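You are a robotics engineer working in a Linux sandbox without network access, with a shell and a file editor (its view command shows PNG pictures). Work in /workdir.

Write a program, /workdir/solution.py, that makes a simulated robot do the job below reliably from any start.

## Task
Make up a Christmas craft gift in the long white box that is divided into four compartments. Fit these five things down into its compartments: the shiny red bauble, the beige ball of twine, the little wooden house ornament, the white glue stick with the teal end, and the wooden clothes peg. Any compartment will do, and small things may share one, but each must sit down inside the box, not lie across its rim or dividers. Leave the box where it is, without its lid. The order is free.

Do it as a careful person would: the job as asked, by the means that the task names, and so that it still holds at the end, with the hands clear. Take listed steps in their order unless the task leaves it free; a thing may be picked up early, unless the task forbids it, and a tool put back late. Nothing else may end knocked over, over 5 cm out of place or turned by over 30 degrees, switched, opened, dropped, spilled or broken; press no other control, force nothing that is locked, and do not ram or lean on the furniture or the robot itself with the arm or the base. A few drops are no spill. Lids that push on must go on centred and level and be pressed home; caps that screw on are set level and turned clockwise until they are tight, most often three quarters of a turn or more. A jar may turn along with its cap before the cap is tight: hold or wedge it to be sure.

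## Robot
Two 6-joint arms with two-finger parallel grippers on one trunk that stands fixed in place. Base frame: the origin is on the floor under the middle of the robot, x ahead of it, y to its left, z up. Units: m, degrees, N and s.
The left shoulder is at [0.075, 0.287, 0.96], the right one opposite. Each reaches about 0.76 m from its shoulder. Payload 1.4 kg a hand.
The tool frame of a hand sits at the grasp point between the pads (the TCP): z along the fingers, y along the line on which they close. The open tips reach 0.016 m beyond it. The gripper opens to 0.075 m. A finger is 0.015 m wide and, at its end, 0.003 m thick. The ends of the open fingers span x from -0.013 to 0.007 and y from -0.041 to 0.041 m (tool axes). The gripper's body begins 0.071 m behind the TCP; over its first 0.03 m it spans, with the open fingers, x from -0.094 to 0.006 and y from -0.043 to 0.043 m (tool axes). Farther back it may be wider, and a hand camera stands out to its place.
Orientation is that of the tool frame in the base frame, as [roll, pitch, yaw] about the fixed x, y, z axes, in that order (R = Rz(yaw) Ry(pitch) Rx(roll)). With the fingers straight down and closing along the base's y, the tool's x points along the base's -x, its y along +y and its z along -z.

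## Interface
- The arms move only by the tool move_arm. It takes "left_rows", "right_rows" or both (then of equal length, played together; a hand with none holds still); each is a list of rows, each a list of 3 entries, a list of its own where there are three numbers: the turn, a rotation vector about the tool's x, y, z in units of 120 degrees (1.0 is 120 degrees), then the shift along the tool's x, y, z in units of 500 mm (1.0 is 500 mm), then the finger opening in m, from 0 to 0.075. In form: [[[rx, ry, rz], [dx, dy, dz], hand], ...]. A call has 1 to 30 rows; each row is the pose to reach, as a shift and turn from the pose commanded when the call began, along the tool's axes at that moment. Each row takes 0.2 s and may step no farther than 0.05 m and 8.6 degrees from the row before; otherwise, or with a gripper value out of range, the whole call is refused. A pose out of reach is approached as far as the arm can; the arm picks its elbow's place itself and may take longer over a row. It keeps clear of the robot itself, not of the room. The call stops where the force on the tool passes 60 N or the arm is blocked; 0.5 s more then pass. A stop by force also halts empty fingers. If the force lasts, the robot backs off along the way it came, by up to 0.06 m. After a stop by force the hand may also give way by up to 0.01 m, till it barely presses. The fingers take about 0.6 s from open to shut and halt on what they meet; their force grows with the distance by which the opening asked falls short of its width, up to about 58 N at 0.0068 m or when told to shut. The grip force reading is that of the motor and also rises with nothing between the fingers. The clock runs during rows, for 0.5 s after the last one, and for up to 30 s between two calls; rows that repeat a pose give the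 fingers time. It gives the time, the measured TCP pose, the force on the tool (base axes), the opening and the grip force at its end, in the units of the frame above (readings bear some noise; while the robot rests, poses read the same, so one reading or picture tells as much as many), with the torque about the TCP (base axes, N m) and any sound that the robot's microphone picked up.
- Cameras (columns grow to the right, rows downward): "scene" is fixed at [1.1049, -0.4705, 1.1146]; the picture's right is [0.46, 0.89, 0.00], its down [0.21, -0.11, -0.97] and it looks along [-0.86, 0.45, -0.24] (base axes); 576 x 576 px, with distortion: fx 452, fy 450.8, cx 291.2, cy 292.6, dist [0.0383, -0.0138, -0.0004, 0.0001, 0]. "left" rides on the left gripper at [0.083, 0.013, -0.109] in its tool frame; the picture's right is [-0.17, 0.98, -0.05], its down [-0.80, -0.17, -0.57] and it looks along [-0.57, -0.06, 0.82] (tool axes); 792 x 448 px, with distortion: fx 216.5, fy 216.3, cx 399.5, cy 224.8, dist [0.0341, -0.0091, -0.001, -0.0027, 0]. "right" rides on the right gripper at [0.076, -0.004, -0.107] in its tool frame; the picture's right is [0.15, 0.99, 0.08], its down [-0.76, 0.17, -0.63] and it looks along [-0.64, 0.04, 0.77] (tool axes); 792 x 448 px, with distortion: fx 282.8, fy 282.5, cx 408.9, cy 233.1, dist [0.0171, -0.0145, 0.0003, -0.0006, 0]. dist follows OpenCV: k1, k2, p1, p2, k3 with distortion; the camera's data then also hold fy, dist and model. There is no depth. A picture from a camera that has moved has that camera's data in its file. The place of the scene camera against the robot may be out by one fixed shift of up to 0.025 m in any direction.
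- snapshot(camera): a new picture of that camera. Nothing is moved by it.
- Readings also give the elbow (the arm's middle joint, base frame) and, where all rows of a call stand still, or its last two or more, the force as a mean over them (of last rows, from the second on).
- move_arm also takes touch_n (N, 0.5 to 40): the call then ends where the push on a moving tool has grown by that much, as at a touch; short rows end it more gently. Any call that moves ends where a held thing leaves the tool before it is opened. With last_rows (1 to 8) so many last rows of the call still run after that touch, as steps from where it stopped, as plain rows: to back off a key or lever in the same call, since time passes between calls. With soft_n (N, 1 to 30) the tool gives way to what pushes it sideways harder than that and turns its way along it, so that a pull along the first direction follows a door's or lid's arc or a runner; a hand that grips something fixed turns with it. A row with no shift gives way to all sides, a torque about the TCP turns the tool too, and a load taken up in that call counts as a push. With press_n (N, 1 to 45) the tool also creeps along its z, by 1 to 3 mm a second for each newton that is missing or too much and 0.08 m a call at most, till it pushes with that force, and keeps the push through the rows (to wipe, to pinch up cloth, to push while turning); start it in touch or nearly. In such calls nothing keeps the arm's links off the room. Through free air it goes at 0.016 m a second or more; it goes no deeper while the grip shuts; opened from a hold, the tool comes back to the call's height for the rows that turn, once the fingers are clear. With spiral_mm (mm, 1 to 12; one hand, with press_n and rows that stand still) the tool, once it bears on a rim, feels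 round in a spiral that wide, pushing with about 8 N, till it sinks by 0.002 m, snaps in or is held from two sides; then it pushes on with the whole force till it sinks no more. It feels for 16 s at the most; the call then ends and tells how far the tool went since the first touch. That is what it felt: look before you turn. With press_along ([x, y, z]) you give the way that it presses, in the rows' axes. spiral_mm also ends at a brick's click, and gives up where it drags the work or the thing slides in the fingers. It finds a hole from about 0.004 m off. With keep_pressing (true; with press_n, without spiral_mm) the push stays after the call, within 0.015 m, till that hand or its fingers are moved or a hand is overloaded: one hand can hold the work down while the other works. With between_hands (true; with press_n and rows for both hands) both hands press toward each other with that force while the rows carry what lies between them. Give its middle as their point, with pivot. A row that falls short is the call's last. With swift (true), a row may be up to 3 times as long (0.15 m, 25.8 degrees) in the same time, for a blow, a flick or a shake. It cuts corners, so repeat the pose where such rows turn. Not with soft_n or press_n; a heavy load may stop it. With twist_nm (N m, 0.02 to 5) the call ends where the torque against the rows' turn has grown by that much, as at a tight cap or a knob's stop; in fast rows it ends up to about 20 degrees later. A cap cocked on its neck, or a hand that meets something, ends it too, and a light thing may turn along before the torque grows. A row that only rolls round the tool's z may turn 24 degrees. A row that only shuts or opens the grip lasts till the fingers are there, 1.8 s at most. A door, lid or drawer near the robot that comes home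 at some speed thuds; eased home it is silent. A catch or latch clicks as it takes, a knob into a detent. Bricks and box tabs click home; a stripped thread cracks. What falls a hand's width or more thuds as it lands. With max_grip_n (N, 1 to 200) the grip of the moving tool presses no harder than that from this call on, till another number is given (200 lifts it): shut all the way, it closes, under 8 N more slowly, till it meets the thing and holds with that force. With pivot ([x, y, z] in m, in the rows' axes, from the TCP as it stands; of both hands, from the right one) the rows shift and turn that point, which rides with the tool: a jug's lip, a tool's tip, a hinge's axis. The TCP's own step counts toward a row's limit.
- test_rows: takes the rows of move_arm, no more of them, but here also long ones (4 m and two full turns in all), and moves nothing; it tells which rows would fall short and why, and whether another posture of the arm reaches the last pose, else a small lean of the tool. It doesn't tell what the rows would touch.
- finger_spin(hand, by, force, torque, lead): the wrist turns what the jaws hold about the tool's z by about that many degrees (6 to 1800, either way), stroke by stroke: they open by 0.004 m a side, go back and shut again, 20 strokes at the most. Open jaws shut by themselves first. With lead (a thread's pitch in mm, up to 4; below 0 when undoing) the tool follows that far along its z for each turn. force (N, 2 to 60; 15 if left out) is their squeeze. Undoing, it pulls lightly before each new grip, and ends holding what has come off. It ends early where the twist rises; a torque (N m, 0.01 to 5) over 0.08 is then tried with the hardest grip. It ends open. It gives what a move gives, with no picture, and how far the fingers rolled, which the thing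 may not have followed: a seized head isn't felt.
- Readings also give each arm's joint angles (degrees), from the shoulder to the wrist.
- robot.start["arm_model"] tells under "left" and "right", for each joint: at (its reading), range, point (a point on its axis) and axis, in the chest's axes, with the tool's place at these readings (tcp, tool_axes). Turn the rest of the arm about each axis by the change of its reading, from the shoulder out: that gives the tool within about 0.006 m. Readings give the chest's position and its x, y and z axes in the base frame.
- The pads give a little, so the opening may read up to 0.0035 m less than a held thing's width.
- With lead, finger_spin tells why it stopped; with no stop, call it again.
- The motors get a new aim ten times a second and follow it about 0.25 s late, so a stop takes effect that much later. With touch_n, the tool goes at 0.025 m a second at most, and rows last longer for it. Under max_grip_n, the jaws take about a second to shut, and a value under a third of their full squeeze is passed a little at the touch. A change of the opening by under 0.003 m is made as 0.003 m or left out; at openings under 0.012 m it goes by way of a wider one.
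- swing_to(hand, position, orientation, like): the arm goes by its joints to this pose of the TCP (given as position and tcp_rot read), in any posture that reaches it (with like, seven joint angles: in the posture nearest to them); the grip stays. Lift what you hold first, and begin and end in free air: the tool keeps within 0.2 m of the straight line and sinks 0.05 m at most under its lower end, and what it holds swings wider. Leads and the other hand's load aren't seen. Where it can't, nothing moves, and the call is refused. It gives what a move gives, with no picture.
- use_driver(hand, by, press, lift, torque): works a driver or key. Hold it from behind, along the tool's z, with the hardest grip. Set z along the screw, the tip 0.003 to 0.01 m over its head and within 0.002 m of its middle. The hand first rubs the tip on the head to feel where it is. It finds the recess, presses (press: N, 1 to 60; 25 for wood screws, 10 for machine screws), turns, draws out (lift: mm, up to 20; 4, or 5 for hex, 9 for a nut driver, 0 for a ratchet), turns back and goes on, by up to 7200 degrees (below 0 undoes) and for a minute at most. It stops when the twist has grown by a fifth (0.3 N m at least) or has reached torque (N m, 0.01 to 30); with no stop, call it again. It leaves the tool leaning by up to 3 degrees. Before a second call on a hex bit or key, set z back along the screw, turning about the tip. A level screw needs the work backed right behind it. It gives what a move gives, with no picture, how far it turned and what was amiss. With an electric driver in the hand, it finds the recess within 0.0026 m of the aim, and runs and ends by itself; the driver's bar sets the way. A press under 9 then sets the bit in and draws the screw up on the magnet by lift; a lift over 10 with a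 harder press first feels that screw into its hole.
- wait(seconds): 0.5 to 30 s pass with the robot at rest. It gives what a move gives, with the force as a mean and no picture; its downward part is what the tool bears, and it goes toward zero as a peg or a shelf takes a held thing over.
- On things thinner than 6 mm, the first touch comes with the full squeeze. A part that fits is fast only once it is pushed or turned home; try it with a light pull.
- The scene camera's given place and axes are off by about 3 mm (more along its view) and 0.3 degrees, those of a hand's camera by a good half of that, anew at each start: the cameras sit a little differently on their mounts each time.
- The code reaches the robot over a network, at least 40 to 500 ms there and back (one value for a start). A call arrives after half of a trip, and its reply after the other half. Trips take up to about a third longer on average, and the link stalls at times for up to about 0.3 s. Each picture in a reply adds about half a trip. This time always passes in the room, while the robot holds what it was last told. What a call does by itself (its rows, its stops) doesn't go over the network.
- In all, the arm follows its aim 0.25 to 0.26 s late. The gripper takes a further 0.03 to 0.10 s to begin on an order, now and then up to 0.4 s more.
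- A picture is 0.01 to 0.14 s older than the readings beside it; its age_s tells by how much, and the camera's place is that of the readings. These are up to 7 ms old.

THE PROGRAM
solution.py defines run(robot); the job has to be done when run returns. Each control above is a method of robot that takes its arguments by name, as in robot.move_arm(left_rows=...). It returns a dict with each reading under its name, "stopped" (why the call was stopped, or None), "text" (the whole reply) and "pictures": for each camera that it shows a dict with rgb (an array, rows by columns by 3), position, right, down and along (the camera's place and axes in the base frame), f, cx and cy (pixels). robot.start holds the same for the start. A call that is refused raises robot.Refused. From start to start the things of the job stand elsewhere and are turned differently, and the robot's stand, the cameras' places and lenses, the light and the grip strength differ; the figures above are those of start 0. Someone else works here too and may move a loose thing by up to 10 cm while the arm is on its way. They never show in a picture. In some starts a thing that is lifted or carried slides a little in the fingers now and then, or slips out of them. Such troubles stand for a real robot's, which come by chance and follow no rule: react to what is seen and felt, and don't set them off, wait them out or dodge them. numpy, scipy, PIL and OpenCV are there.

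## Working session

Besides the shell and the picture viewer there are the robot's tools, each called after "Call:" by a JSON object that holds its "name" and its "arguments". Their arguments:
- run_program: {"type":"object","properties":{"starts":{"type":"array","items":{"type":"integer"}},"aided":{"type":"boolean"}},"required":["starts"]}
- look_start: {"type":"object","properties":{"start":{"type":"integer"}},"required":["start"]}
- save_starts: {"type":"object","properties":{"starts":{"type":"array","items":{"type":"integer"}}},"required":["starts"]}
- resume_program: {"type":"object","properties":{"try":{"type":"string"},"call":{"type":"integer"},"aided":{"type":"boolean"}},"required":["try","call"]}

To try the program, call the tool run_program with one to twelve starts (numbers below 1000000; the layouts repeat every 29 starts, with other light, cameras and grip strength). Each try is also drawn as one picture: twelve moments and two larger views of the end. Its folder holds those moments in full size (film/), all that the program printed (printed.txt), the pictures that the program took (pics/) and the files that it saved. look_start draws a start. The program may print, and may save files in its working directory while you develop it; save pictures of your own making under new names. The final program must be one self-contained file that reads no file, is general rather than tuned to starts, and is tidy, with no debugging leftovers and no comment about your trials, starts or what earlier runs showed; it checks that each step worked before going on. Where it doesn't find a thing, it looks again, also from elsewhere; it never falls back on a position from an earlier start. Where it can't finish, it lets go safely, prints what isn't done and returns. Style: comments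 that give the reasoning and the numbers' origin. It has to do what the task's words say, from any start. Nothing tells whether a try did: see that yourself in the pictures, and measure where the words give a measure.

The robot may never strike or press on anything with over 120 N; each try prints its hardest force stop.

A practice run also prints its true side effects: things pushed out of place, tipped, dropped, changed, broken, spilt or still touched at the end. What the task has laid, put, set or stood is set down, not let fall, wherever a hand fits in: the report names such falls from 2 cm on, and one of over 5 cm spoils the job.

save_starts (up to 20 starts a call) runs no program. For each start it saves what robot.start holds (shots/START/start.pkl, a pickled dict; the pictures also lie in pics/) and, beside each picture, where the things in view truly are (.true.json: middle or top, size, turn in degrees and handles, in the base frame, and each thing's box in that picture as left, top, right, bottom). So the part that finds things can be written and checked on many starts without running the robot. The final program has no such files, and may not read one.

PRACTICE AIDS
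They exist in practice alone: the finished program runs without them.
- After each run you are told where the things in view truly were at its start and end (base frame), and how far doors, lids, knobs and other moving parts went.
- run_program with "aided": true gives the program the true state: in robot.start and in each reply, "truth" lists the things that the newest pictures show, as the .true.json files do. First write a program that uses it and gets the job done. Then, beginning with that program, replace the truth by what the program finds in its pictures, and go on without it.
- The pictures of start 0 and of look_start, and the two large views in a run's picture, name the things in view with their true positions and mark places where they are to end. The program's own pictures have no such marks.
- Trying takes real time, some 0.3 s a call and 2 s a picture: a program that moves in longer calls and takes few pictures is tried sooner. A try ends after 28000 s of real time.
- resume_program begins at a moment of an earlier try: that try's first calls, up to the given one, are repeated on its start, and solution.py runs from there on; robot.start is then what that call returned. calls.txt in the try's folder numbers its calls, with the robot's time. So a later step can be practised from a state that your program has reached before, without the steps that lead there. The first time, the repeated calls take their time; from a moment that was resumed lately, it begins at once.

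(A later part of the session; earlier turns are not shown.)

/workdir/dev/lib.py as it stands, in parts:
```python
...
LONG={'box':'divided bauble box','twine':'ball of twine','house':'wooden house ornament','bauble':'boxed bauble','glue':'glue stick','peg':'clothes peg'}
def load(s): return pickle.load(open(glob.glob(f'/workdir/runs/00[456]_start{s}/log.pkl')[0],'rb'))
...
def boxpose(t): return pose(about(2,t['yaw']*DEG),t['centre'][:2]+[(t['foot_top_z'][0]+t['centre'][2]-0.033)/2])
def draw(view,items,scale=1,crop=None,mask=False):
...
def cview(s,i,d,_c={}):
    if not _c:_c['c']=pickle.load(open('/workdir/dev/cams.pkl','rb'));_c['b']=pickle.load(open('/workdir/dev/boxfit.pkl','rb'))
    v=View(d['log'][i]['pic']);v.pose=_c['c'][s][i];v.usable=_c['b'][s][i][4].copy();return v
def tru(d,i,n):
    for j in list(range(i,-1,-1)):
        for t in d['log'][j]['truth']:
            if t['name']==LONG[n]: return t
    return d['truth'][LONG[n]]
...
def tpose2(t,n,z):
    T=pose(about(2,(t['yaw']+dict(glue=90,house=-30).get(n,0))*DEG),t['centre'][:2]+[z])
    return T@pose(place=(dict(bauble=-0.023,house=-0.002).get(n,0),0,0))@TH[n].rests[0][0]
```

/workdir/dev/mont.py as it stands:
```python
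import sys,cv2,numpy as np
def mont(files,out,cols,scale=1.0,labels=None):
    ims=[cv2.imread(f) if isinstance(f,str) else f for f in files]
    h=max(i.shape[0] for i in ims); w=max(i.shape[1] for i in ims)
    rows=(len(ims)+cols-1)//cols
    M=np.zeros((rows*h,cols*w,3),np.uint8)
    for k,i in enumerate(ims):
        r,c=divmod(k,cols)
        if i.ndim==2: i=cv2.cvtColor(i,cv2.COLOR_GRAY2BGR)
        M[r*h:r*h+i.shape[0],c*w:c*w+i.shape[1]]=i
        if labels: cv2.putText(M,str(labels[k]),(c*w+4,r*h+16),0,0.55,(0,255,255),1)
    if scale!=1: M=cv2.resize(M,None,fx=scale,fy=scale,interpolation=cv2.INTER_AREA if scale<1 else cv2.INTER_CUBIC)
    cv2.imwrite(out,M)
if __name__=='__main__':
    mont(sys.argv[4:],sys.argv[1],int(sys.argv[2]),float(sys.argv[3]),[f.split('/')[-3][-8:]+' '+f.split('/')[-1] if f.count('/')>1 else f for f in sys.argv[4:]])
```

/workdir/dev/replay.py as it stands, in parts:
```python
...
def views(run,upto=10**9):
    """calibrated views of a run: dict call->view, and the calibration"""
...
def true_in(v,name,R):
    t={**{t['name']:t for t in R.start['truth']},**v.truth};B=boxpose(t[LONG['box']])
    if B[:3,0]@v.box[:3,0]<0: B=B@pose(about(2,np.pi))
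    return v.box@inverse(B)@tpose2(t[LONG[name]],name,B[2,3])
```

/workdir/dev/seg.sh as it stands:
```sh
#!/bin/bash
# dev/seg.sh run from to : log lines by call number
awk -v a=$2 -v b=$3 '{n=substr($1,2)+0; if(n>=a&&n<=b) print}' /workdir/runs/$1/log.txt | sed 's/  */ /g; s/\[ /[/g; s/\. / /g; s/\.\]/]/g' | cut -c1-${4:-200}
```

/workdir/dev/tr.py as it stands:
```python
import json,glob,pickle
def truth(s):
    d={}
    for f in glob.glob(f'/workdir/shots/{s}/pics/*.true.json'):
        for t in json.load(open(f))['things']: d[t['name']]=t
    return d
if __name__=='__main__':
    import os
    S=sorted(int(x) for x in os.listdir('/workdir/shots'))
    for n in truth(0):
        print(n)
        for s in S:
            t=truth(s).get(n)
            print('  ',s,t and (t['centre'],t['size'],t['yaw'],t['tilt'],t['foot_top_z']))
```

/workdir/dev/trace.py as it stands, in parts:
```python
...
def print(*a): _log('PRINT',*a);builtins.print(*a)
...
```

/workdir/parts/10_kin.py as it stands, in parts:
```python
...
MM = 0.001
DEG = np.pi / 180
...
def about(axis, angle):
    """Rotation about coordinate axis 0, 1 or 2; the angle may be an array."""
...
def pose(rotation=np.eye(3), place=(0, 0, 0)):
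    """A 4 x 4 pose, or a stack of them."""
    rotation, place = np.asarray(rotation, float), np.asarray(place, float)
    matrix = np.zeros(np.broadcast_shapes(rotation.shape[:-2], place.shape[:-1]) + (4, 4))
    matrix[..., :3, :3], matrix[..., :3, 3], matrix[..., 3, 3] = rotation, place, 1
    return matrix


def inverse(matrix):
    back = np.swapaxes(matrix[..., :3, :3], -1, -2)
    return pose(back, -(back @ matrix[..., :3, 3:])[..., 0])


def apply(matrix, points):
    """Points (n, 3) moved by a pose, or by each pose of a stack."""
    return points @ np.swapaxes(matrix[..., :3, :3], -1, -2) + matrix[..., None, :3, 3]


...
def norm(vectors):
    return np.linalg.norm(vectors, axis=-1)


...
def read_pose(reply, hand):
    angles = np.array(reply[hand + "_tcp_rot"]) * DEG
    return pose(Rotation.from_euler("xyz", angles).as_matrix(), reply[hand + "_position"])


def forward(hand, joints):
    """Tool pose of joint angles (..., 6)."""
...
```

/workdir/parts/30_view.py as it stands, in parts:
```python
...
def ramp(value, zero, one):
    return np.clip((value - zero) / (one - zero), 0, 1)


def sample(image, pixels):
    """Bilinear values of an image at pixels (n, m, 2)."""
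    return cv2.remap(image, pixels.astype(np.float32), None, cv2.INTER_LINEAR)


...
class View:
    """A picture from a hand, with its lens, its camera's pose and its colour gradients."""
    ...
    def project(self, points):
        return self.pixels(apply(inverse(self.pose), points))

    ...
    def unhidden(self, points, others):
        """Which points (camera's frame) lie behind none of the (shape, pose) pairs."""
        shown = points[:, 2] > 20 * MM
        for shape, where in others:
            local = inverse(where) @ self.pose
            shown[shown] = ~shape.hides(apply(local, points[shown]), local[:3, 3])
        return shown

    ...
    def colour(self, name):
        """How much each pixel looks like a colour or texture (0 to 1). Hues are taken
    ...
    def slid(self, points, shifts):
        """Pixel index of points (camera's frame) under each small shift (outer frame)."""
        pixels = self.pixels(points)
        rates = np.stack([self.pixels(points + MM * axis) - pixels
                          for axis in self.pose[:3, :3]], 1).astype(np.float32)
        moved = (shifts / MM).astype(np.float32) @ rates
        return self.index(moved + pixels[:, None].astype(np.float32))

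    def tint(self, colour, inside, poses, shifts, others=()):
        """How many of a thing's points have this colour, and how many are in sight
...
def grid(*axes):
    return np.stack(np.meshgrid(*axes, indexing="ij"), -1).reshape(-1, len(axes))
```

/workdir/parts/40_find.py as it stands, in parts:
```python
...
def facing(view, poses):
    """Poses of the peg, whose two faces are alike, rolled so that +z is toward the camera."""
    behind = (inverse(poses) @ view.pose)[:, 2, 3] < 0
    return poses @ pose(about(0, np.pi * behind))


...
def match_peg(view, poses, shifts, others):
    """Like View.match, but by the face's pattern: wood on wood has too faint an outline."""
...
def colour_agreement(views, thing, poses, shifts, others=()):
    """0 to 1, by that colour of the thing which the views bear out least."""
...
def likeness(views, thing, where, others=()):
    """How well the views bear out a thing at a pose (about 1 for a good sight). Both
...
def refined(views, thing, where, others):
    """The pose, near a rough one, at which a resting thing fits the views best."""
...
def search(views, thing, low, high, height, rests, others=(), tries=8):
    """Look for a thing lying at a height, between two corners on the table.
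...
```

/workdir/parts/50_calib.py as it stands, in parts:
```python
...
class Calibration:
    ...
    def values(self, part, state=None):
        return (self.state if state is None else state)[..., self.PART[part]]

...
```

```bash
cd /workdir && cat > dev/lag5.py <<'E'
from lib import *
from collections import defaultdict
np.set_printoptions(precision=1)
D=defaultdict(list);E=defaultdict(list)
for s in 1,2,3,4:
    L=pickle.load(open(f'/workdir/runs/010_start{s}/log.pkl','rb'));up=False
    for h,tag,e,aim,g,r in L:
        if tag=='go':up=False
        t=tag if not tag.startswith('step') else 'up' if up else 'first' if tag=='step1' else 'down'
        if tag=='step5':up=True
        d=(read_pose(r,h)-forward(h,g))[:3,3]/MM;D[t,e].append(d)
        if e>40:E[t,s,h].append(d)
for k in sorted(D): print(k,np.mean(D[k],0),np.std(D[k],0),abs(np.array(D[k])).max(0))
for k in sorted(E):
    if k[0] in('down','up','ditherA'):print(k,np.mean(E[k],0),np.std(E[k],0))
E
python dev/lag5.py | sed 's/  */ /g; s/\[ /[/g; s/\. / /g'
```

```text
('ditherA', 26) [-0.1 0.2 0 ] [0.7 0.6 3 ] [1.5 1.8 5.7]
('ditherA', 34) [-0.1 0.1 0.5] [0.8 0.5 2.7] [1.7 1.1 6.4]
('ditherA', 45) [-0.3 0.5 -0.7] [0.7 0.7 2.2] [1.9 1.8 4.3]
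('ditherA', 80) [-0.7 0.2 -1.1] [1 0.8 1 ] [2.7 1.8 2.9]
('ditherB', 26) [-0.3 0.3 -0.4] [0.7 0.6 3.5] [1.5 1.7 7.7]
('ditherB', 34) [-0.4 0.4 -0.7] [0.5 0.6 3.2] [1.3 1.4 6.5]
('ditherB', 45) [-0.4 0.3 -1.6] [0.7 0.4 2.2] [2.3 1.3 5 ]
('ditherB', 80) [-1 0.2 -1.1] [0.4 0.4 0.6] [1.9 1.1 1.9]
('down', 26) [-1.2 -0.2 -3.9] [0.6 1 0.9] [2.9 3.5 5.4]
('down', 34) [-1.3 -0.1 -3.6] [0.5 0.8 0.8] [2.4 1.7 4.9]
('down', 45) [-1.1 0.4 -2.9] [0.7 0.5 1.9] [3.4 1.3 7 ]
('down', 80) [-0.9 -0.2 -0.2] [0.6 0.4 0.7] [2.3 1.2 1.7]
('first', 26) [-1.2 -0.3 -4.2] [0.4 0.8 0.9] [1.8 2.1 5.7]
('first', 34) [-1.4 -0 -6.2] [0.7 0.7 1.4] [2.4 1.3 8.7]
('first', 45) [-0.9 0.4 -2.9] [0.5 0.3 1.9] [1.4 0.8 5.1]
('first', 80) [-0.1 0.2 -0.3] [0.4 0.4 0.9] [0.8 0.9 1.5]
('go', 26) [-0.3 0.3 1.5] [0.6 0.7 3.6] [1.6 1.1 5 ]
('go', 34) [0 0.7 3.6] [0.6 0.9 0.3] [1.1 1.9 4 ]
('go', 45) [-0.6 0.2 3.5] [0.9 2 0.4] [2.4 2.5 3.9]
('go', 80) [-3 -0.8 2.3] [1.6 1.2 1.5] [4.9 2.6 4.8]
('up', 26) [-0.7 -0 -1.9] [0.8 0.7 3.1] [2 1.5 8.7]
('up', 34) [-0.7 -0 -1 ] [0.8 0.7 2.4] [2.4 1.7 6.7]
('up', 45) [-0.5 0.4 -0.9] [0.9 0.5 2.4] [2.2 1.3 6 ]
('up', 80) [-0.9 0.1 -2.5] [1.1 0.4 1 ] [3.6 1.2 4.4]
('ditherA', 1, 'left') [-0.9 0.6 -0 ] [1.4 0.6 2.1]
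('ditherA', 1, 'right') [-0.5 0.2 -0.9] [0.8 0.8 1.3]
('ditherA', 2, 'left') [-0.3 -0 -1.6] [0.7 0.6 1.2]
('ditherA', 2, 'right') [-0.1 0 -1.4] [0.9 0.8 1.8]
('ditherA', 3, 'left') [-0.3 -0.1 -0.5] [0.6 0.7 1.9]
('ditherA', 3, 'right') [-0.6 0.4 -1.5] [0.5 0.7 0.8]
('ditherA', 4, 'left') [-1.1 0.6 -0.6] [0.7 0.6 2.4]
('ditherA', 4, 'right') [-0.4 0.7 -0.1] [0.9 0.3 1.1]
('down', 1, 'left') [-0.5 -0.1 -0.8] [0.4 0.7 1.7]
('down', 1, 'right') [-1.1 0.1 -1.3] [0.7 0.6 1.6]
('down', 2, 'left') [-0.8 0.2 -2.2] [0.5 0.4 2.5]
('down', 2, 'right') [-1.5 0.1 -1.9] [0.4 0.3 2.2]
('down', 3, 'left') [-1.4 -0 -2 ] [0.9 0.2 2.3]
('down', 3, 'right') [-0.6 -0 -2 ] [0.5 0.7 1.9]
('down', 4, 'left') [-1.2 0.1 -0.5] [0.5 0.4 0.8]
('down', 4, 'right') [-0.7 0.3 -1.4] [0.6 0.5 1.5]
('up', 1, 'left') [-0.8 -0.1 -2 ] [0.8 0.3 2.6]
('up', 1, 'right') [-0.6 0.5 -2.7] [0.8 0.4 0.8]
('up', 2, 'left') [-0.8 0.5 -1.8] [0.9 0.5 2 ]
('up', 2, 'right') [-0.6 0.6 -3 ] [0.8 0.2 1.5]
('up', 3, 'left') [-0.4 -0.3 -0.4] [1 0.2 2.4]
('up', 3, 'right') [-0.6 0.3 -2.5] [0.6 0.5 0.6]
('up', 4, 'left') [-2 0.4 -0.2] [0.8 0.3 1.8]
('up', 4, 'right') [0.3 0.4 -1.1] [0.6 0.5 1.2]
```

```bash
cd /workdir
cat > /tmp/sz.py <<'E'
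import sys;sys.path.insert(0,'/workdir/dev')
from lib import *
from tr import truth
print(truth(0)[LONG['peg']])
for n in LONG.values():
    S=np.array([truth(s)[n]['size'] for s in range(40) if n in truth(s)]);print(n,len(S),S.min(0)*1e3,S.max(0)*1e3)
E
python /tmp/sz.py; grep -h "in hand" runs/008_start[03]/log.txt | sed 's/  */ /g' | cut -c1-110; grep -h "grip " runs/008_start[03]/log.txt | sed 's/  */ /g' | cut -c1-110
```

```text
{'name': 'clothes peg', 'centre': [0.346, -0.163, 0.769], 'size': [0.073, 0.013, 0.01], 'yaw': -73.0, 'tilt': 0, 'foot_top_z': [0.765, 0.774], 'box': [247, 211, 284, 235]}
divided bauble box 40 [270. 130.  66.] [270. 130.  66.]
ball of twine 40 [62. 62. 59.] [62. 62. 59.]
wooden house ornament 40 [55. 45. 95.] [55. 45. 95.]
boxed bauble 40 [ 55.  55. 102.] [ 55.  55. 102.]
glue stick 40 [25. 24. 97.] [25. 24. 97.]
clothes peg 40 [67. 12.  9.] [77. 13. 11.]
[37 95s] in hand pic 37 1.75 seen 0.68 moved [-5.1 0.1 2.6] [-0.4 1.9 -0.3]
[50 116s] in hand pic 50 0.89 seen 0.68 moved [-0.2 0. 0.6] [-0.2 0. -0.2]
[64 132s] in hand pic 64 0.68 seen 0.52 moved [-7. 0.9 -2.9] [ 2.1 20.3 0.4]
[106 210s] in hand pic 106 1.10 seen 0.60 moved [-5.1 -0.1 1.2] [ 0. 1. -0.2]
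[125 236s] in hand pic 125 1.29 seen 0.61 moved [ 0. -0.1 1.1] [ 0. -0.3 -0. ]
[139 254s] in hand pic 139 1.28 seen 0.61 moved [-0. -0. 0.1] [ 0.1 -0.1 0. ]
[157 274s] in hand pic 157 0.72 seen 0.43 moved [-13. -0.3 -6.4] [-0. -7.2 0.4]
[202 363s] in hand pic 202 0.78 seen 0.70 moved [ 1.8 0. -2.7] [-0.4 1.6 -0.4]
[216 380s] in hand pic 216 0.73 seen 0.70 moved [ 0.9 -0. -2.3] [0.8 0.2 0.7]
[229 394s] in hand pic 229 0.35 seen 0.70 moved [0. 0. 0.] [0. 0. 0.]
[267 459s] in hand pic 267 0.68 seen 0.60 moved [ 1.6 1. -2.9] [-0.7 -2.5 0.5]
[284 481s] in hand pic 284 0.79 seen 0.60 moved [-1.9 -0.9 1.4] [ 0.7 -0.7 0.5]
[298 498s] in hand pic 298 0.49 seen 0.55 moved [-2.5 0.4 -8.5] [-2. 15.4 0.5]
[341 563s] in hand pic 341 1.10 seen 0.67 moved [-0.7 0.7 -1.1] [2.8 1.5 0. ]
[361 588s] in hand pic 361 1.34 seen 0.71 moved [-0.3 -0.1 6.8] [-0.1 -0.7 0.2]
[372 601s] in hand pic 372 1.39 seen 0.71 moved [-0.2 -0. 0.2] [-0.1 0.1 -0.2]
[383 614s] in hand pic 383 0.61 seen 0.71 moved [ 0.7 0. -1.3] [ 0.8 -1.6 -0.3]
[41 104s] in hand pic 41 1.74 seen 0.69 moved [ 0.7 0. -7.4] [0.6 8.6 0. ]
[60 132s] in hand pic 60 1.88 seen 0.67 moved [ 3.5 0.2 -1.7] [-1.5 -1.1 0.6]
[76 152s] in hand pic 76 2.02 seen 0.69 moved [ 1.7 0.2 -3.3] [ 3.7 2.6 -0.2]
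[88 173s] in hand pic 88 2.11 seen 0.68 moved [-0.9 -0.2 1.7] [-0.7 -1.5 -0.2]
[104 192s] in hand pic 104 0.01 seen 0.68 moved [0. 0. 0.] [0. 0. 0.]
[149 274s] in hand pic 149 0.84 seen 0.71 moved [ 2.2 0.6 -1.4] [-0.2 -4.1 0.4]
[164 293s] in hand pic 164 0.80 seen 0.66 moved [-1.6 -0.9 0.3] [-0.1 -0.3 -0.2]
[178 309s] in hand pic 178 0.49 seen 0.66 moved [ 1.6 0. -0.9] [-0.3 0.6 0.9]
[219 375s] in hand pic 219 0.83 seen 0.63 moved [ 2.3 -0. -1.9] [ 0.3 -2.1 0.1]
[229 388s] in hand pic 229 1.13 seen 0.63 moved [ 0.1 -0. -0.1] [-0.1 -0.1 0.1]
[242 402s] in hand pic 242 0.42 seen 0.63 moved [-0.1 0.2 -0.2] [ 0.3 -0.6 0.4]
[275 454s] in hand pic 275 1.12 seen 0.70 moved [-0.3 0.8 0.5] [ 2.2 -0.9 -0.9]
[291 476s] in hand pic 291 1.40 seen 0.74 moved [-0.1 -0. -0.1] [-2.1 2.3 -1.7]
[302 488s] in hand pic 302 0.69 seen 0.70 moved [ 2.3 0.2 -1.6] [-0.1 0.8 -1. ]
[36 95s] grip 0.0 gap 11.8 17.9 at [-159.9 -148.1 16.6]
[65 135s] grip 19.8 gap 19.8 0.0 at [ 46.9 -18.5 24.6]
[105 210s] grip 0.0 gap 24.2 17.9 at [ 4.6 -301.3 18.9]
[158 277s] grip 31.8 gap 31.4 0.1 at [-39.8 -8.1 26.1]
[201 363s] grip 0.0 gap 53.9 16.6 at [-112.6 -236.8 30.2]
[230 397s] grip 61.9 gap 61.9 0.1 at [-105.1 11.4 34.9]
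[266 459s] grip 0.0 gap 61.3 17.1 at [-57.2 238.9 28. ]
[299 500s] grip 69.3 gap 69.3 0.0 at [97.7 -2.8 33. ]
[340 563s] grip 0.0 gap 47.7 17.3 at [123. 263.4 28.2]
[384 617s] grip 55.7 gap 55.7 0.1 at [18. 5.7 39.9]
[40 104s] grip 0.0 gap 12.0 17.8 at [-128.4 -165. 15.8]
[105 195s] grip 20.0 gap 20.1 0.0 at [35.4 -1.6 17. ]
[148 274s] grip 0.0 gap 54.0 20.4 at [ -19.6 -282.8 26.8]
[179 312s] grip 62.0 gap 62.1 0.0 at [-40.2 17.6 38.1]
[218 375s] grip 0.0 gap 60.6 19.8 at [-111. 234.2 28.7]
[243 405s] grip 68.6 gap 68.7 0.1 at [-103.1 -1.8 33.8]
[274 454s] grip 0.0 gap 47.7 17.8 at [-28.1 258.7 25. ]
[303 491s] grip 55.7 gap 55.8 0.0 at [101.6 5.8 25.3]
```

```bash
cd /workdir && cat dev/mont.py && python - <<'E'
import cv2,numpy as np
r='runs/008_start0/';ims=[cv2.imread(r+f'h{n:03d}.jpg')[130:530,380:800] for n in (341,361,202,216,106,267)]
cv2.imwrite('/tmp/m.png',np.vstack([np.hstack(ims[:3]),np.hstack(ims[3:])]))
E
```

```text
import sys,cv2,numpy as np
def mont(files,out,cols,scale=1.0,labels=None):
    ims=[cv2.imread(f) if isinstance(f,str) else f for f in files]
    h=max(i.shape[0] for i in ims); w=max(i.shape[1] for i in ims)
    rows=(len(ims)+cols-1)//cols
    M=np.zeros((rows*h,cols*w,3),np.uint8)
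    for k,i in enumerate(ims):
        r,c=divmod(k,cols)
        if i.ndim==2: i=cv2.cvtColor(i,cv2.COLOR_GRAY2BGR)
        M[r*h:r*h+i.shape[0],c*w:c*w+i.shape[1]]=i
        if labels: cv2.putText(M,str(labels[k]),(c*w+4,r*h+16),0,0.55,(0,255,255),1)
    if scale!=1: M=cv2.resize(M,None,fx=scale,fy=scale,interpolation=cv2.INTER_AREA if scale<1 else cv2.INTER_CUBIC)
    cv2.imwrite(out,M)
if __name__=='__main__':
    mont(sys.argv[4:],sys.argv[1],int(sys.argv[2]),float(sys.argv[3]),[f.split('/')[-3][-8:]+' '+f.split('/')[-1] if f.count('/')>1 else f for f in sys.argv[4:]])
```

View /tmp/m.png

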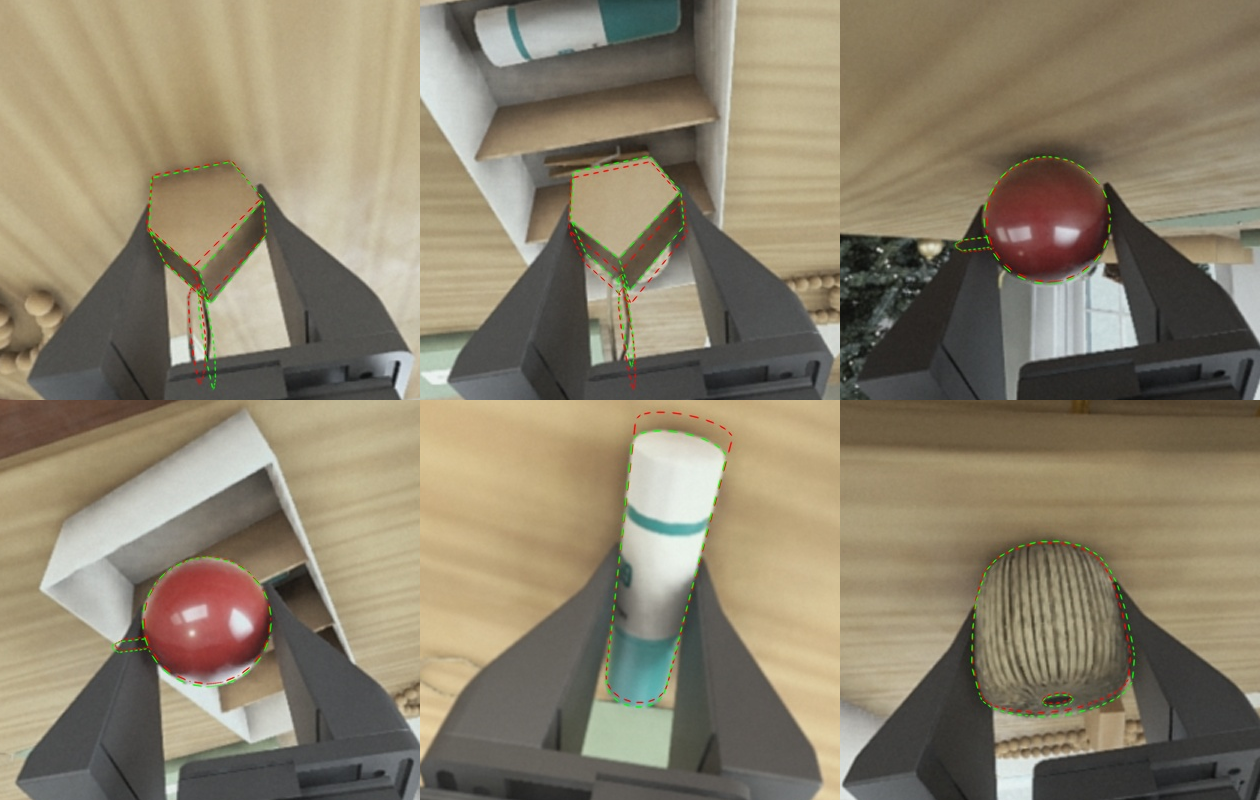

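```bash
cd /workdir && dev/seg.sh 008_start1 13 60 170 | grep -v ' mv \|PLAN' | head -20; cat > dev/peg7.py <<'E'
from replay import *
V,cal,R=views('008_start1',33)
v=V[32];T=true_in(v,'peg',R);o=[(BOX,cal.box())]
for flip in 0,1:
    W=T@pose(about(2,np.pi*flip))
    for _ in range(3):W=refined([v],PEG,W,o)
    sh=grid(*[np.arange(-2, 3) * MM] * 2, [0]);f,s=match_peg(v,W[None],sh,o);j=f.argmax()
    print((W-T)[:3,3]/MM,f.max(),s.mean(),{c:v.tint(c,p,facing(v,W[None]),sh,o)[:,0,j] for c,p in PEG.colours.items()},likeness([v],PEG,W,o))
print([(round(a,2),(b-T)[:3,3]/MM) for a,b in search([v],PEG,T[:2,3]-.02,T[:2,3]+.02,cal.box()[2,3],PEG.rests[0],o)])
c=v.project(T[None,:3,3])[0];ims=[draw(v,[],3,(c,70))]
x,y=(c-70).astype(int)
for k in 'wood','spring','slit': ims.append(cv2.resize((v.colours[k][max(y,0):y+140,x:x+140]*255).astype(np.uint8),None,fx=3,fy=3))
mont(ims,'/tmp/m.png',4,.8)
E
python dev/peg7.py
```

```text
[14 26s] pic 14 right tilt 4 cant 2 lean 4 friction [1.3 1.3 1.2 1.3 1.3 1.3]
[14 26s] box in pic 14 True 0.47 seen 0.97 [455.9 116.6 768.1] 82.4
[14 26s] box in pic 12 True 0.52 seen 0.98 [454.4 115.3 769.9] 82.1
[14 26s] box in pic 10 True 0.45 seen 0.83 [454.6 115.5 769.9] 81.9
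[14 26s] find red bauble [3, 5, 7, 10, 12, 14] () -> 1.00 [-258.9 -66 25.6] rpy[0 -10 -172] 5s
[14 26s] find ball of twine [3, 5, 7, 10, 12, 14] () -> 0.90 [242 39 30.9] rpy[0 -0 -78] 3s
[14 26s] find glue stick [3, 5, 7, 10, 12, 14] () -> 1.07 [-260.9 -211.2 12.2] rpy[0 0 -86] 6s
[14 26s] find wooden house [3, 5, 7, 10, 12, 14] () -> 0.92 [69.4 -167.1 26.3] rpy[0 0 114] 20s
[14 26s] find clothes peg [3, 5, 7, 10, 12, 14] () -> 0.57 [-207.6 -60.6 4 ] rpy[0 0 111] 22s
[17 60s] pic 17 right tilt 10 cant 2 lean 9 friction [1.3 1.1 0.5 1.9 1.3 1.4]
[17 60s] box in pic 17 True 0.45 seen 0.71 [454.6 115.7 770 ] 82.0
[17 60s] find clothes peg [17] (0.02,) -> 0.85 [-207.1 -60.5 4 ] rpy[0 0 112] 0s
[17 60s] find clothes peg [17] (0.02,) -> 0.87 [-206.5 -60.9 4 ] rpy[0 0 111] 0s
[17 60s] revise 2s R1 risk 1.4 pick tilt 2 cant -1 lean 1 sk[-0 1] grasp [10.7 0 14.7] place tilt 15 cant 11 lean 10 spot [-22.1 -8.6 11.3] rpy[-11 9 82] room 10 4
[27 71s] glide True {'step': 0.02} miss [2.3 0.3]
[32 74s] pic 32 right tilt 1 cant -1 lean 0 friction [1.4 1.5 0.8 2.2 1.7 1.2]
[32 74s] box in pic 32 True 0.46 seen 0.31 [454.3 115.5 770.3] 81.9
[32 74s] find clothes peg [32] (0.02,) -> 0.02 [-206.5 -60.9 4 ] rpy[0 0 111] 0s
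[32 74s] find clothes peg [17, 32] (0.02,) -> 0.43 [-206.5 -60.9 4 ] rpy[0 0 111] 0s
[32 74s] PRINT clothes peg: it is not where it was
[-18.  -3.   0.] 0.5502299070358276 1.0 {'wood': array([6., 6.]), 'spring': array([0., 1.]), 'slit': array([4., 4.])} 0.025651743917754207
[-6.5 -0.5  0. ] 0.4737156629562378 1.0 {'wood': array([6., 6.]), 'spring': array([0., 1.]), 'slit': array([3.53, 4.  ])} 0.022084646291666104
[(np.float64(0.22), array([9.5, 3. , 0. ])), (np.float64(0.0), array([-1.5, -4.5,  0. ]))]
```

View /tmp/m.png

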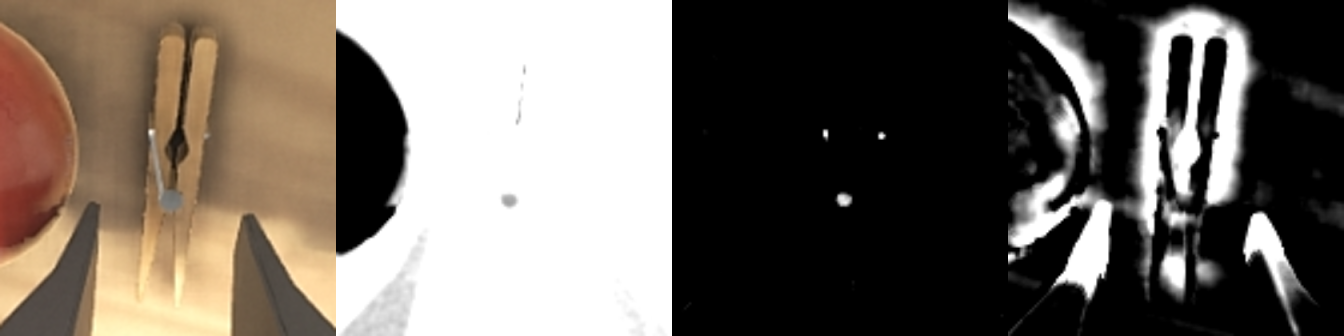

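```bash
cd /workdir && cat dev/peg6.py dev/t_find.py; cat > dev/peg8.py <<'E'
# collect views of the peg (on the table) with rough true poses -> dev/pegviews.pkl
from replay import *
OUT=[]
def add(tag,v,T,o):
    f,s=match_peg(v,T[None],np.zeros((1,3)),o)
    if s.mean()>.9 and norm((T-v.pose)[:3,3])<.5:
        v.colour('wood');pic=dict(rgb=v.rgb,f=v.focal[0],fy=v.focal[1],cx=v.centre[0],cy=v.centre[1],dist=v.lens,right=v.pose[:3,0],down=v.pose[:3,1],along=v.pose[:3,2],position=v.pose[:3,3])
        OUT.append((tag,pic,v.usable,T,o[0][1]))
for s in range(14):
    d=load(s)
    for i in range(len(d['log'])):
        try:v=cview(s,i,d)
        except Exception: continue
        B=boxpose(tru(d,i,'box'));add(f'{s}.{i}',v,tpose2(tru(d,i,'peg'),'peg',B[2,3]),[(BOX,B)])
for r,n in ('008_start0',31),('008_start1',130),('008_start3',38):
    V,cal,R=views(r,n)
    for k,v in V.items(): add(f'{r[-1]}c{k}',v,true_in(v,'peg',R),[(BOX,v.box)])
pickle.dump(OUT,open('/workdir/dev/pegviews.pkl','wb'));print(len(OUT))
E
python dev/peg8.py 2>&1 | tail -3
```

```text
from lib import *
def work(s):
    d=load(s);B=boxpose(d['truth'][LONG['box']]);L=d['log'];o=f'{s:2d}'
    for I in [[i for i,l in enumerate(L) if l['tag']=='survey']]+[[i] for i,l in enumerate(L) if l['tag'] in('clothes peg hi','clothes peg lo','wooden house ornament hi')]:
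        V=[cview(s,i,d) for i in I];T=tpose2(tru(d,I[-1],'peg'),'peg',B[2,3])
        O=[(BOX,B)]+[(TH[n].body,tpose2(tru(d,I[-1],n),n,B[2,3])) for n in TH if n!='peg']
        R=TABLE if len(I)>1 else V[0].pose[:2,3]+[.08,0]+np.array([[-.16],[.16]]);t0=time.time()
        F=search(V,PEG,*R,B[2,3],PEG.rests[0],O);t1=time.time()-t0;a,W=F[0]
        f=max([x[0] for x in F if norm((x[1]-T)[:2,3])>.04]+[0]);g=search(V,PEG,*R,B[2,3],PEG.rests[1],O)[0][0]
        o+=f' | {a:.2f}/{f:.2f}/{g:.2f} e{min(99,norm((W-T)[:2,3])/MM):4.1f} a{turn_vector(W[:3,:3]@T[:3,:3].T)[2]/DEG:4.0f} {t1:.0f}s'
    print(o,flush=True)
if __name__=='__main__':
    from multiprocessing import Pool
    Pool(2).map(work,range(14),1)
from lib import *
def work(s):
    d=load(s);I=[i for i,l in enumerate(d['log']) if l['tag']=='survey'];V=[cview(s,i,d) for i in I];B=boxpose(d['truth'][LONG['box']])
    others=[(BOX,B)];o=f'{s:2d}'
    for n,th in [(n,TH[n]) for n in (sys.argv[1:] or TH)]:
        t0=time.time();F=search(V,th,(0.27,-0.47),(0.8,0.5),B[2,3],th.rests[0],others)
        T=tpose2(tru(d,I[0],n),n,B[2,3]);W=F[0][1]
        nx=max([f[0] for f in F if norm(f[1][:3,3]-W[:3,3])>0.04]+[0])
        o+=f' | {n} {F[0][0]:.2f}/{nx:.2f} e{norm((W-T)[:2,3])/MM:4.1f}'+(f' a{turn_vector(W[:3,:3]@T[:3,:3].T)[2]/DEG:4.0f}' if len(th.rests[0])>1 else '')+f' {time.time()-t0:.0f}s'
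        others.append((th.body,W))
    print(o,flush=True)
if __name__=='__main__':
    from multiprocessing import Pool
    Pool(2).map(work,range(14),1)
175
```

```bash
cd /workdir && cat > dev/peg9.py <<'E'
from lib import *
P=pickle.load(open('/workdir/dev/pegviews.pkl','rb'))
def mk(p):
    v=View(p[1]);v.usable=p[2];return v
if __name__=='__main__':
    P.sort(key=lambda p:norm(p[3][:3,3]-p[1]['position']));ims=[];L=[]
    for p in P[:56:2]+P[56::6]:
        v=mk(p);g=grid(np.arange(-14,14,.4),np.arange(-44,44,.4),[4])[:,[1,0,2]]*MM
        ims.append(sample(v.rgb[...,::-1].copy(),v.project(apply(p[3],g)).reshape(70,220,2)));L.append(f"{p[0]} {norm(p[3][:3,3]-p[1]['position'])*100:.0f}")
    mont(ims,'/tmp/m.png',6,1,L)
E
python dev/peg9.py
```

```text
(no output)
```

View /tmp/m.png

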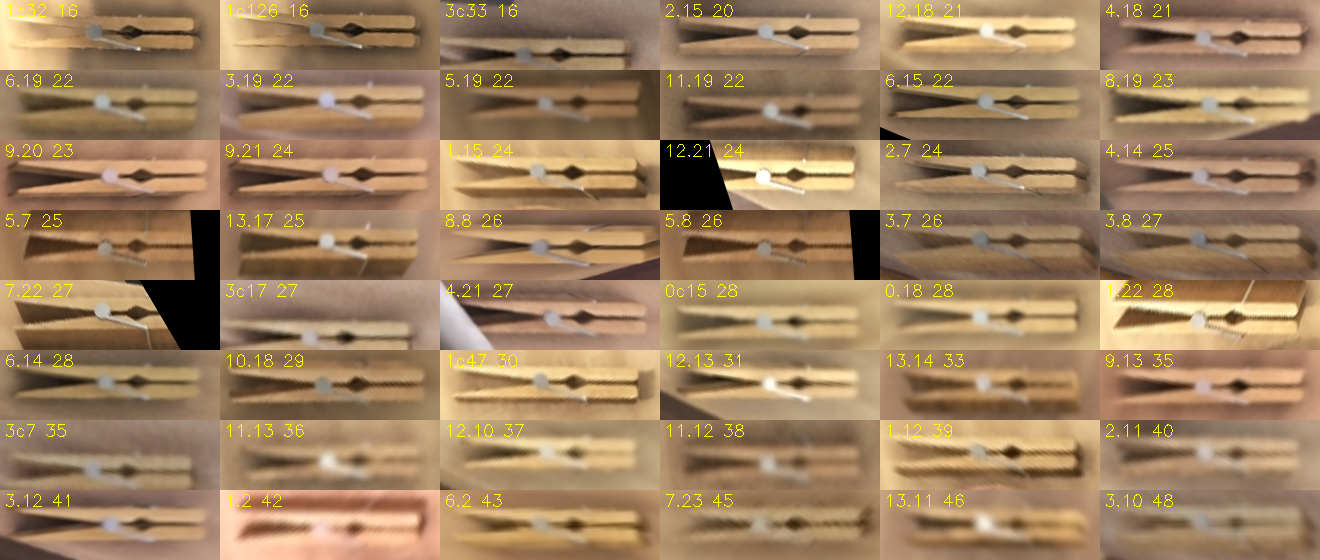

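```bash
cd /workdir && cat > dev/peg10.py <<'E'
from peg9 import *
def face(fork,hw=1.4):
    x, y, z = grid(np.arange(-31, 32, 2), np.arange(-6, 7) * hw, [4]).T
    slit = np.interp(x, [-36, -6, -2, 2, 7, 11, 15], [5.2, 1, 2.5, 0.7, 0.7, 2.5, 0.7])
    wood = ramp(np.interp(x, [-36, 36], [6.6, 5.5]) - abs(y), -1.2, 1.2)
    return np.c_[x, y, z] * MM, wood - np.interp(x,[-36,-10],[fork,2]) * (ramp(slit - y, -1.2, 1.2) - ramp(-slit - y, -1.2, 1.2))
def ncc(val,shown,pat,rows):
    sh=(len(val),)+(rows,416//rows)+(-1,);shown=shown.reshape(sh);cnt=np.float32(shown.sum(2,keepdims=True)+1e-3)
    a,b=(shown*(q-(q*shown).sum(2,keepdims=True)/cnt) for q in (val.reshape(sh),np.float32(pat.reshape(sh[1:]))))
    return (a*b).sum((1,2))/np.sqrt((a*a).sum((1,2))*(b*b).sum((1,2))+1e-4)
VAR=[(2,1,0),(2,32,0),(2,32,1),(1.3,32,1),(1.3,8,1),(1.3,4,1),(1.3,1,1)]
def work(p):
    v=mk(p);T=p[3];o=[(BOX,p[4])];w=v.colour('warmth');lw=np.log(np.maximum(w,0)+10)
    def ev(T,n):
        poses=facing(v,pose(about(2,np.arange(-2,3)*2*DEG)@T[:3,:3],T[:3,3]));sh=grid(*[np.arange(-n,n+1)*MM]*2,[0])
        pts=apply(inverse(v.pose)@poses,face(2)[0]).reshape(-1,3);ix=v.slid(pts,sh).reshape(5,416,-1);shown=v.usable.ravel()[ix]*v.unhidden(pts,o).reshape(5,-1,1)
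        ag=colour_agreement([v],PEG,poses,sh,o);R=[]
        for f,r,l in VAR:
            c=ncc((lw if l else w)[ix],shown,face(f)[1],r)*ramp(shown.mean(1),.4,.8);k=np.unravel_index(c.argmax(),c.shape)
            R.append((c.max(),ag[:,norm(sh-sh[k[1]])<2.5*MM].max(),(c*ag).max()))
        return R
    c=v.pose[:2,3]+[.1,0]
    Fs=[W for a,W in search([v],PEG,c-.17,c+.17,p[4][2,3],PEG.rests[0],o) if norm((W-T)[:2,3])>.04][:4]
    return ev(T,11),np.max([ev(W,3) for W in Fs]+[np.zeros((len(VAR),3))],0)
if __name__=='__main__':
    from multiprocessing import Pool
    R=np.array(Pool(2).map(work,P,4));d=np.array([norm(p[3][:3,3]-p[1]['position']) for p in P])
    for k,var in enumerate(VAR):
        print(var,'true',np.percentile(R[:,0,k,0],[2,10,50]),'close',R[d<.19,0,k,0].min().round(2),'offspring',(R[:,0,k,1]<.5).sum(),'prod',np.percentile(R[:,0,k,2],[2,10,50]),'false',np.percentile(R[:,1,k,0],[50,90,100]),'prod',np.percentile(R[:,1,k,2],[50,90,100]))
    print([(P[i][0],round(d[i],2),R[i,0,4].round(2)) for i in np.argsort(R[:,0,4,2])[:10]])
E
time python dev/peg10.py
```

```text
(2, 1, 0) true [0.47 0.72 0.83] close 0.38 offspring 6 prod [0.19 0.71 0.82] false [0.36 0.46 0.59] prod [0.08 0.21 0.34]
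(2, 32, 0) true [0.69 0.75 0.84] close 0.67 offspring 4 prod [0.5  0.73 0.84] false [0.29 0.4  0.51] prod [0.06 0.16 0.27]
(2, 32, 1) true [0.65 0.74 0.83] close 0.63 offspring 5 prod [0.47 0.72 0.83] false [0.3  0.4  0.53] prod [0.06 0.16 0.29]
(1.3, 32, 1) true [0.68 0.74 0.82] close 0.67 offspring 5 prod [0.49 0.72 0.82] false [0.26 0.36 0.47] prod [0.06 0.14 0.23]
(1.3, 8, 1) true [0.67 0.73 0.81] close 0.65 offspring 3 prod [0.48 0.72 0.81] false [0.25 0.35 0.45] prod [0.06 0.13 0.23]
(1.3, 4, 1) true [0.64 0.73 0.81] close 0.62 offspring 3 prod [0.47 0.72 0.81] false [0.24 0.34 0.44] prod [0.06 0.12 0.22]
(1.3, 1, 1) true [0.52 0.71 0.81] close 0.49 offspring 6 prod [0.28 0.7  0.81] false [0.31 0.39 0.5 ] prod [0.07 0.18 0.27]
[('1c7', np.float64(0.42), array([0.52, 0.05, 0.03])), ('8.20', np.float64(0.23), array([0.83, 0.32, 0.21])), ('12.21', np.float64(0.24), array([0.77, 0.52, 0.4 ])), ('8.21', np.float64(0.23), array([0.83, 0.61, 0.47])), ('1c96', np.float64(0.16), array([0.68, 0.77, 0.49])), ('1c64', np.float64(0.16), array([0.65, 0.05, 0.5 ])), ('1c32', np.float64(0.16), array([0.66, 1.  , 0.64])), ('1c126', np.float64(0.16), array([0.66, 1.  , 0.65])), ('11.16', np.float64(0.38), array([0.67, 1.  , 0.67])), ('1.22', np.float64(0.28), array([0.77, 1.  , 0.68]))]
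real	1m33.062s
user	2m52.385s
sys	0m10.011s
```

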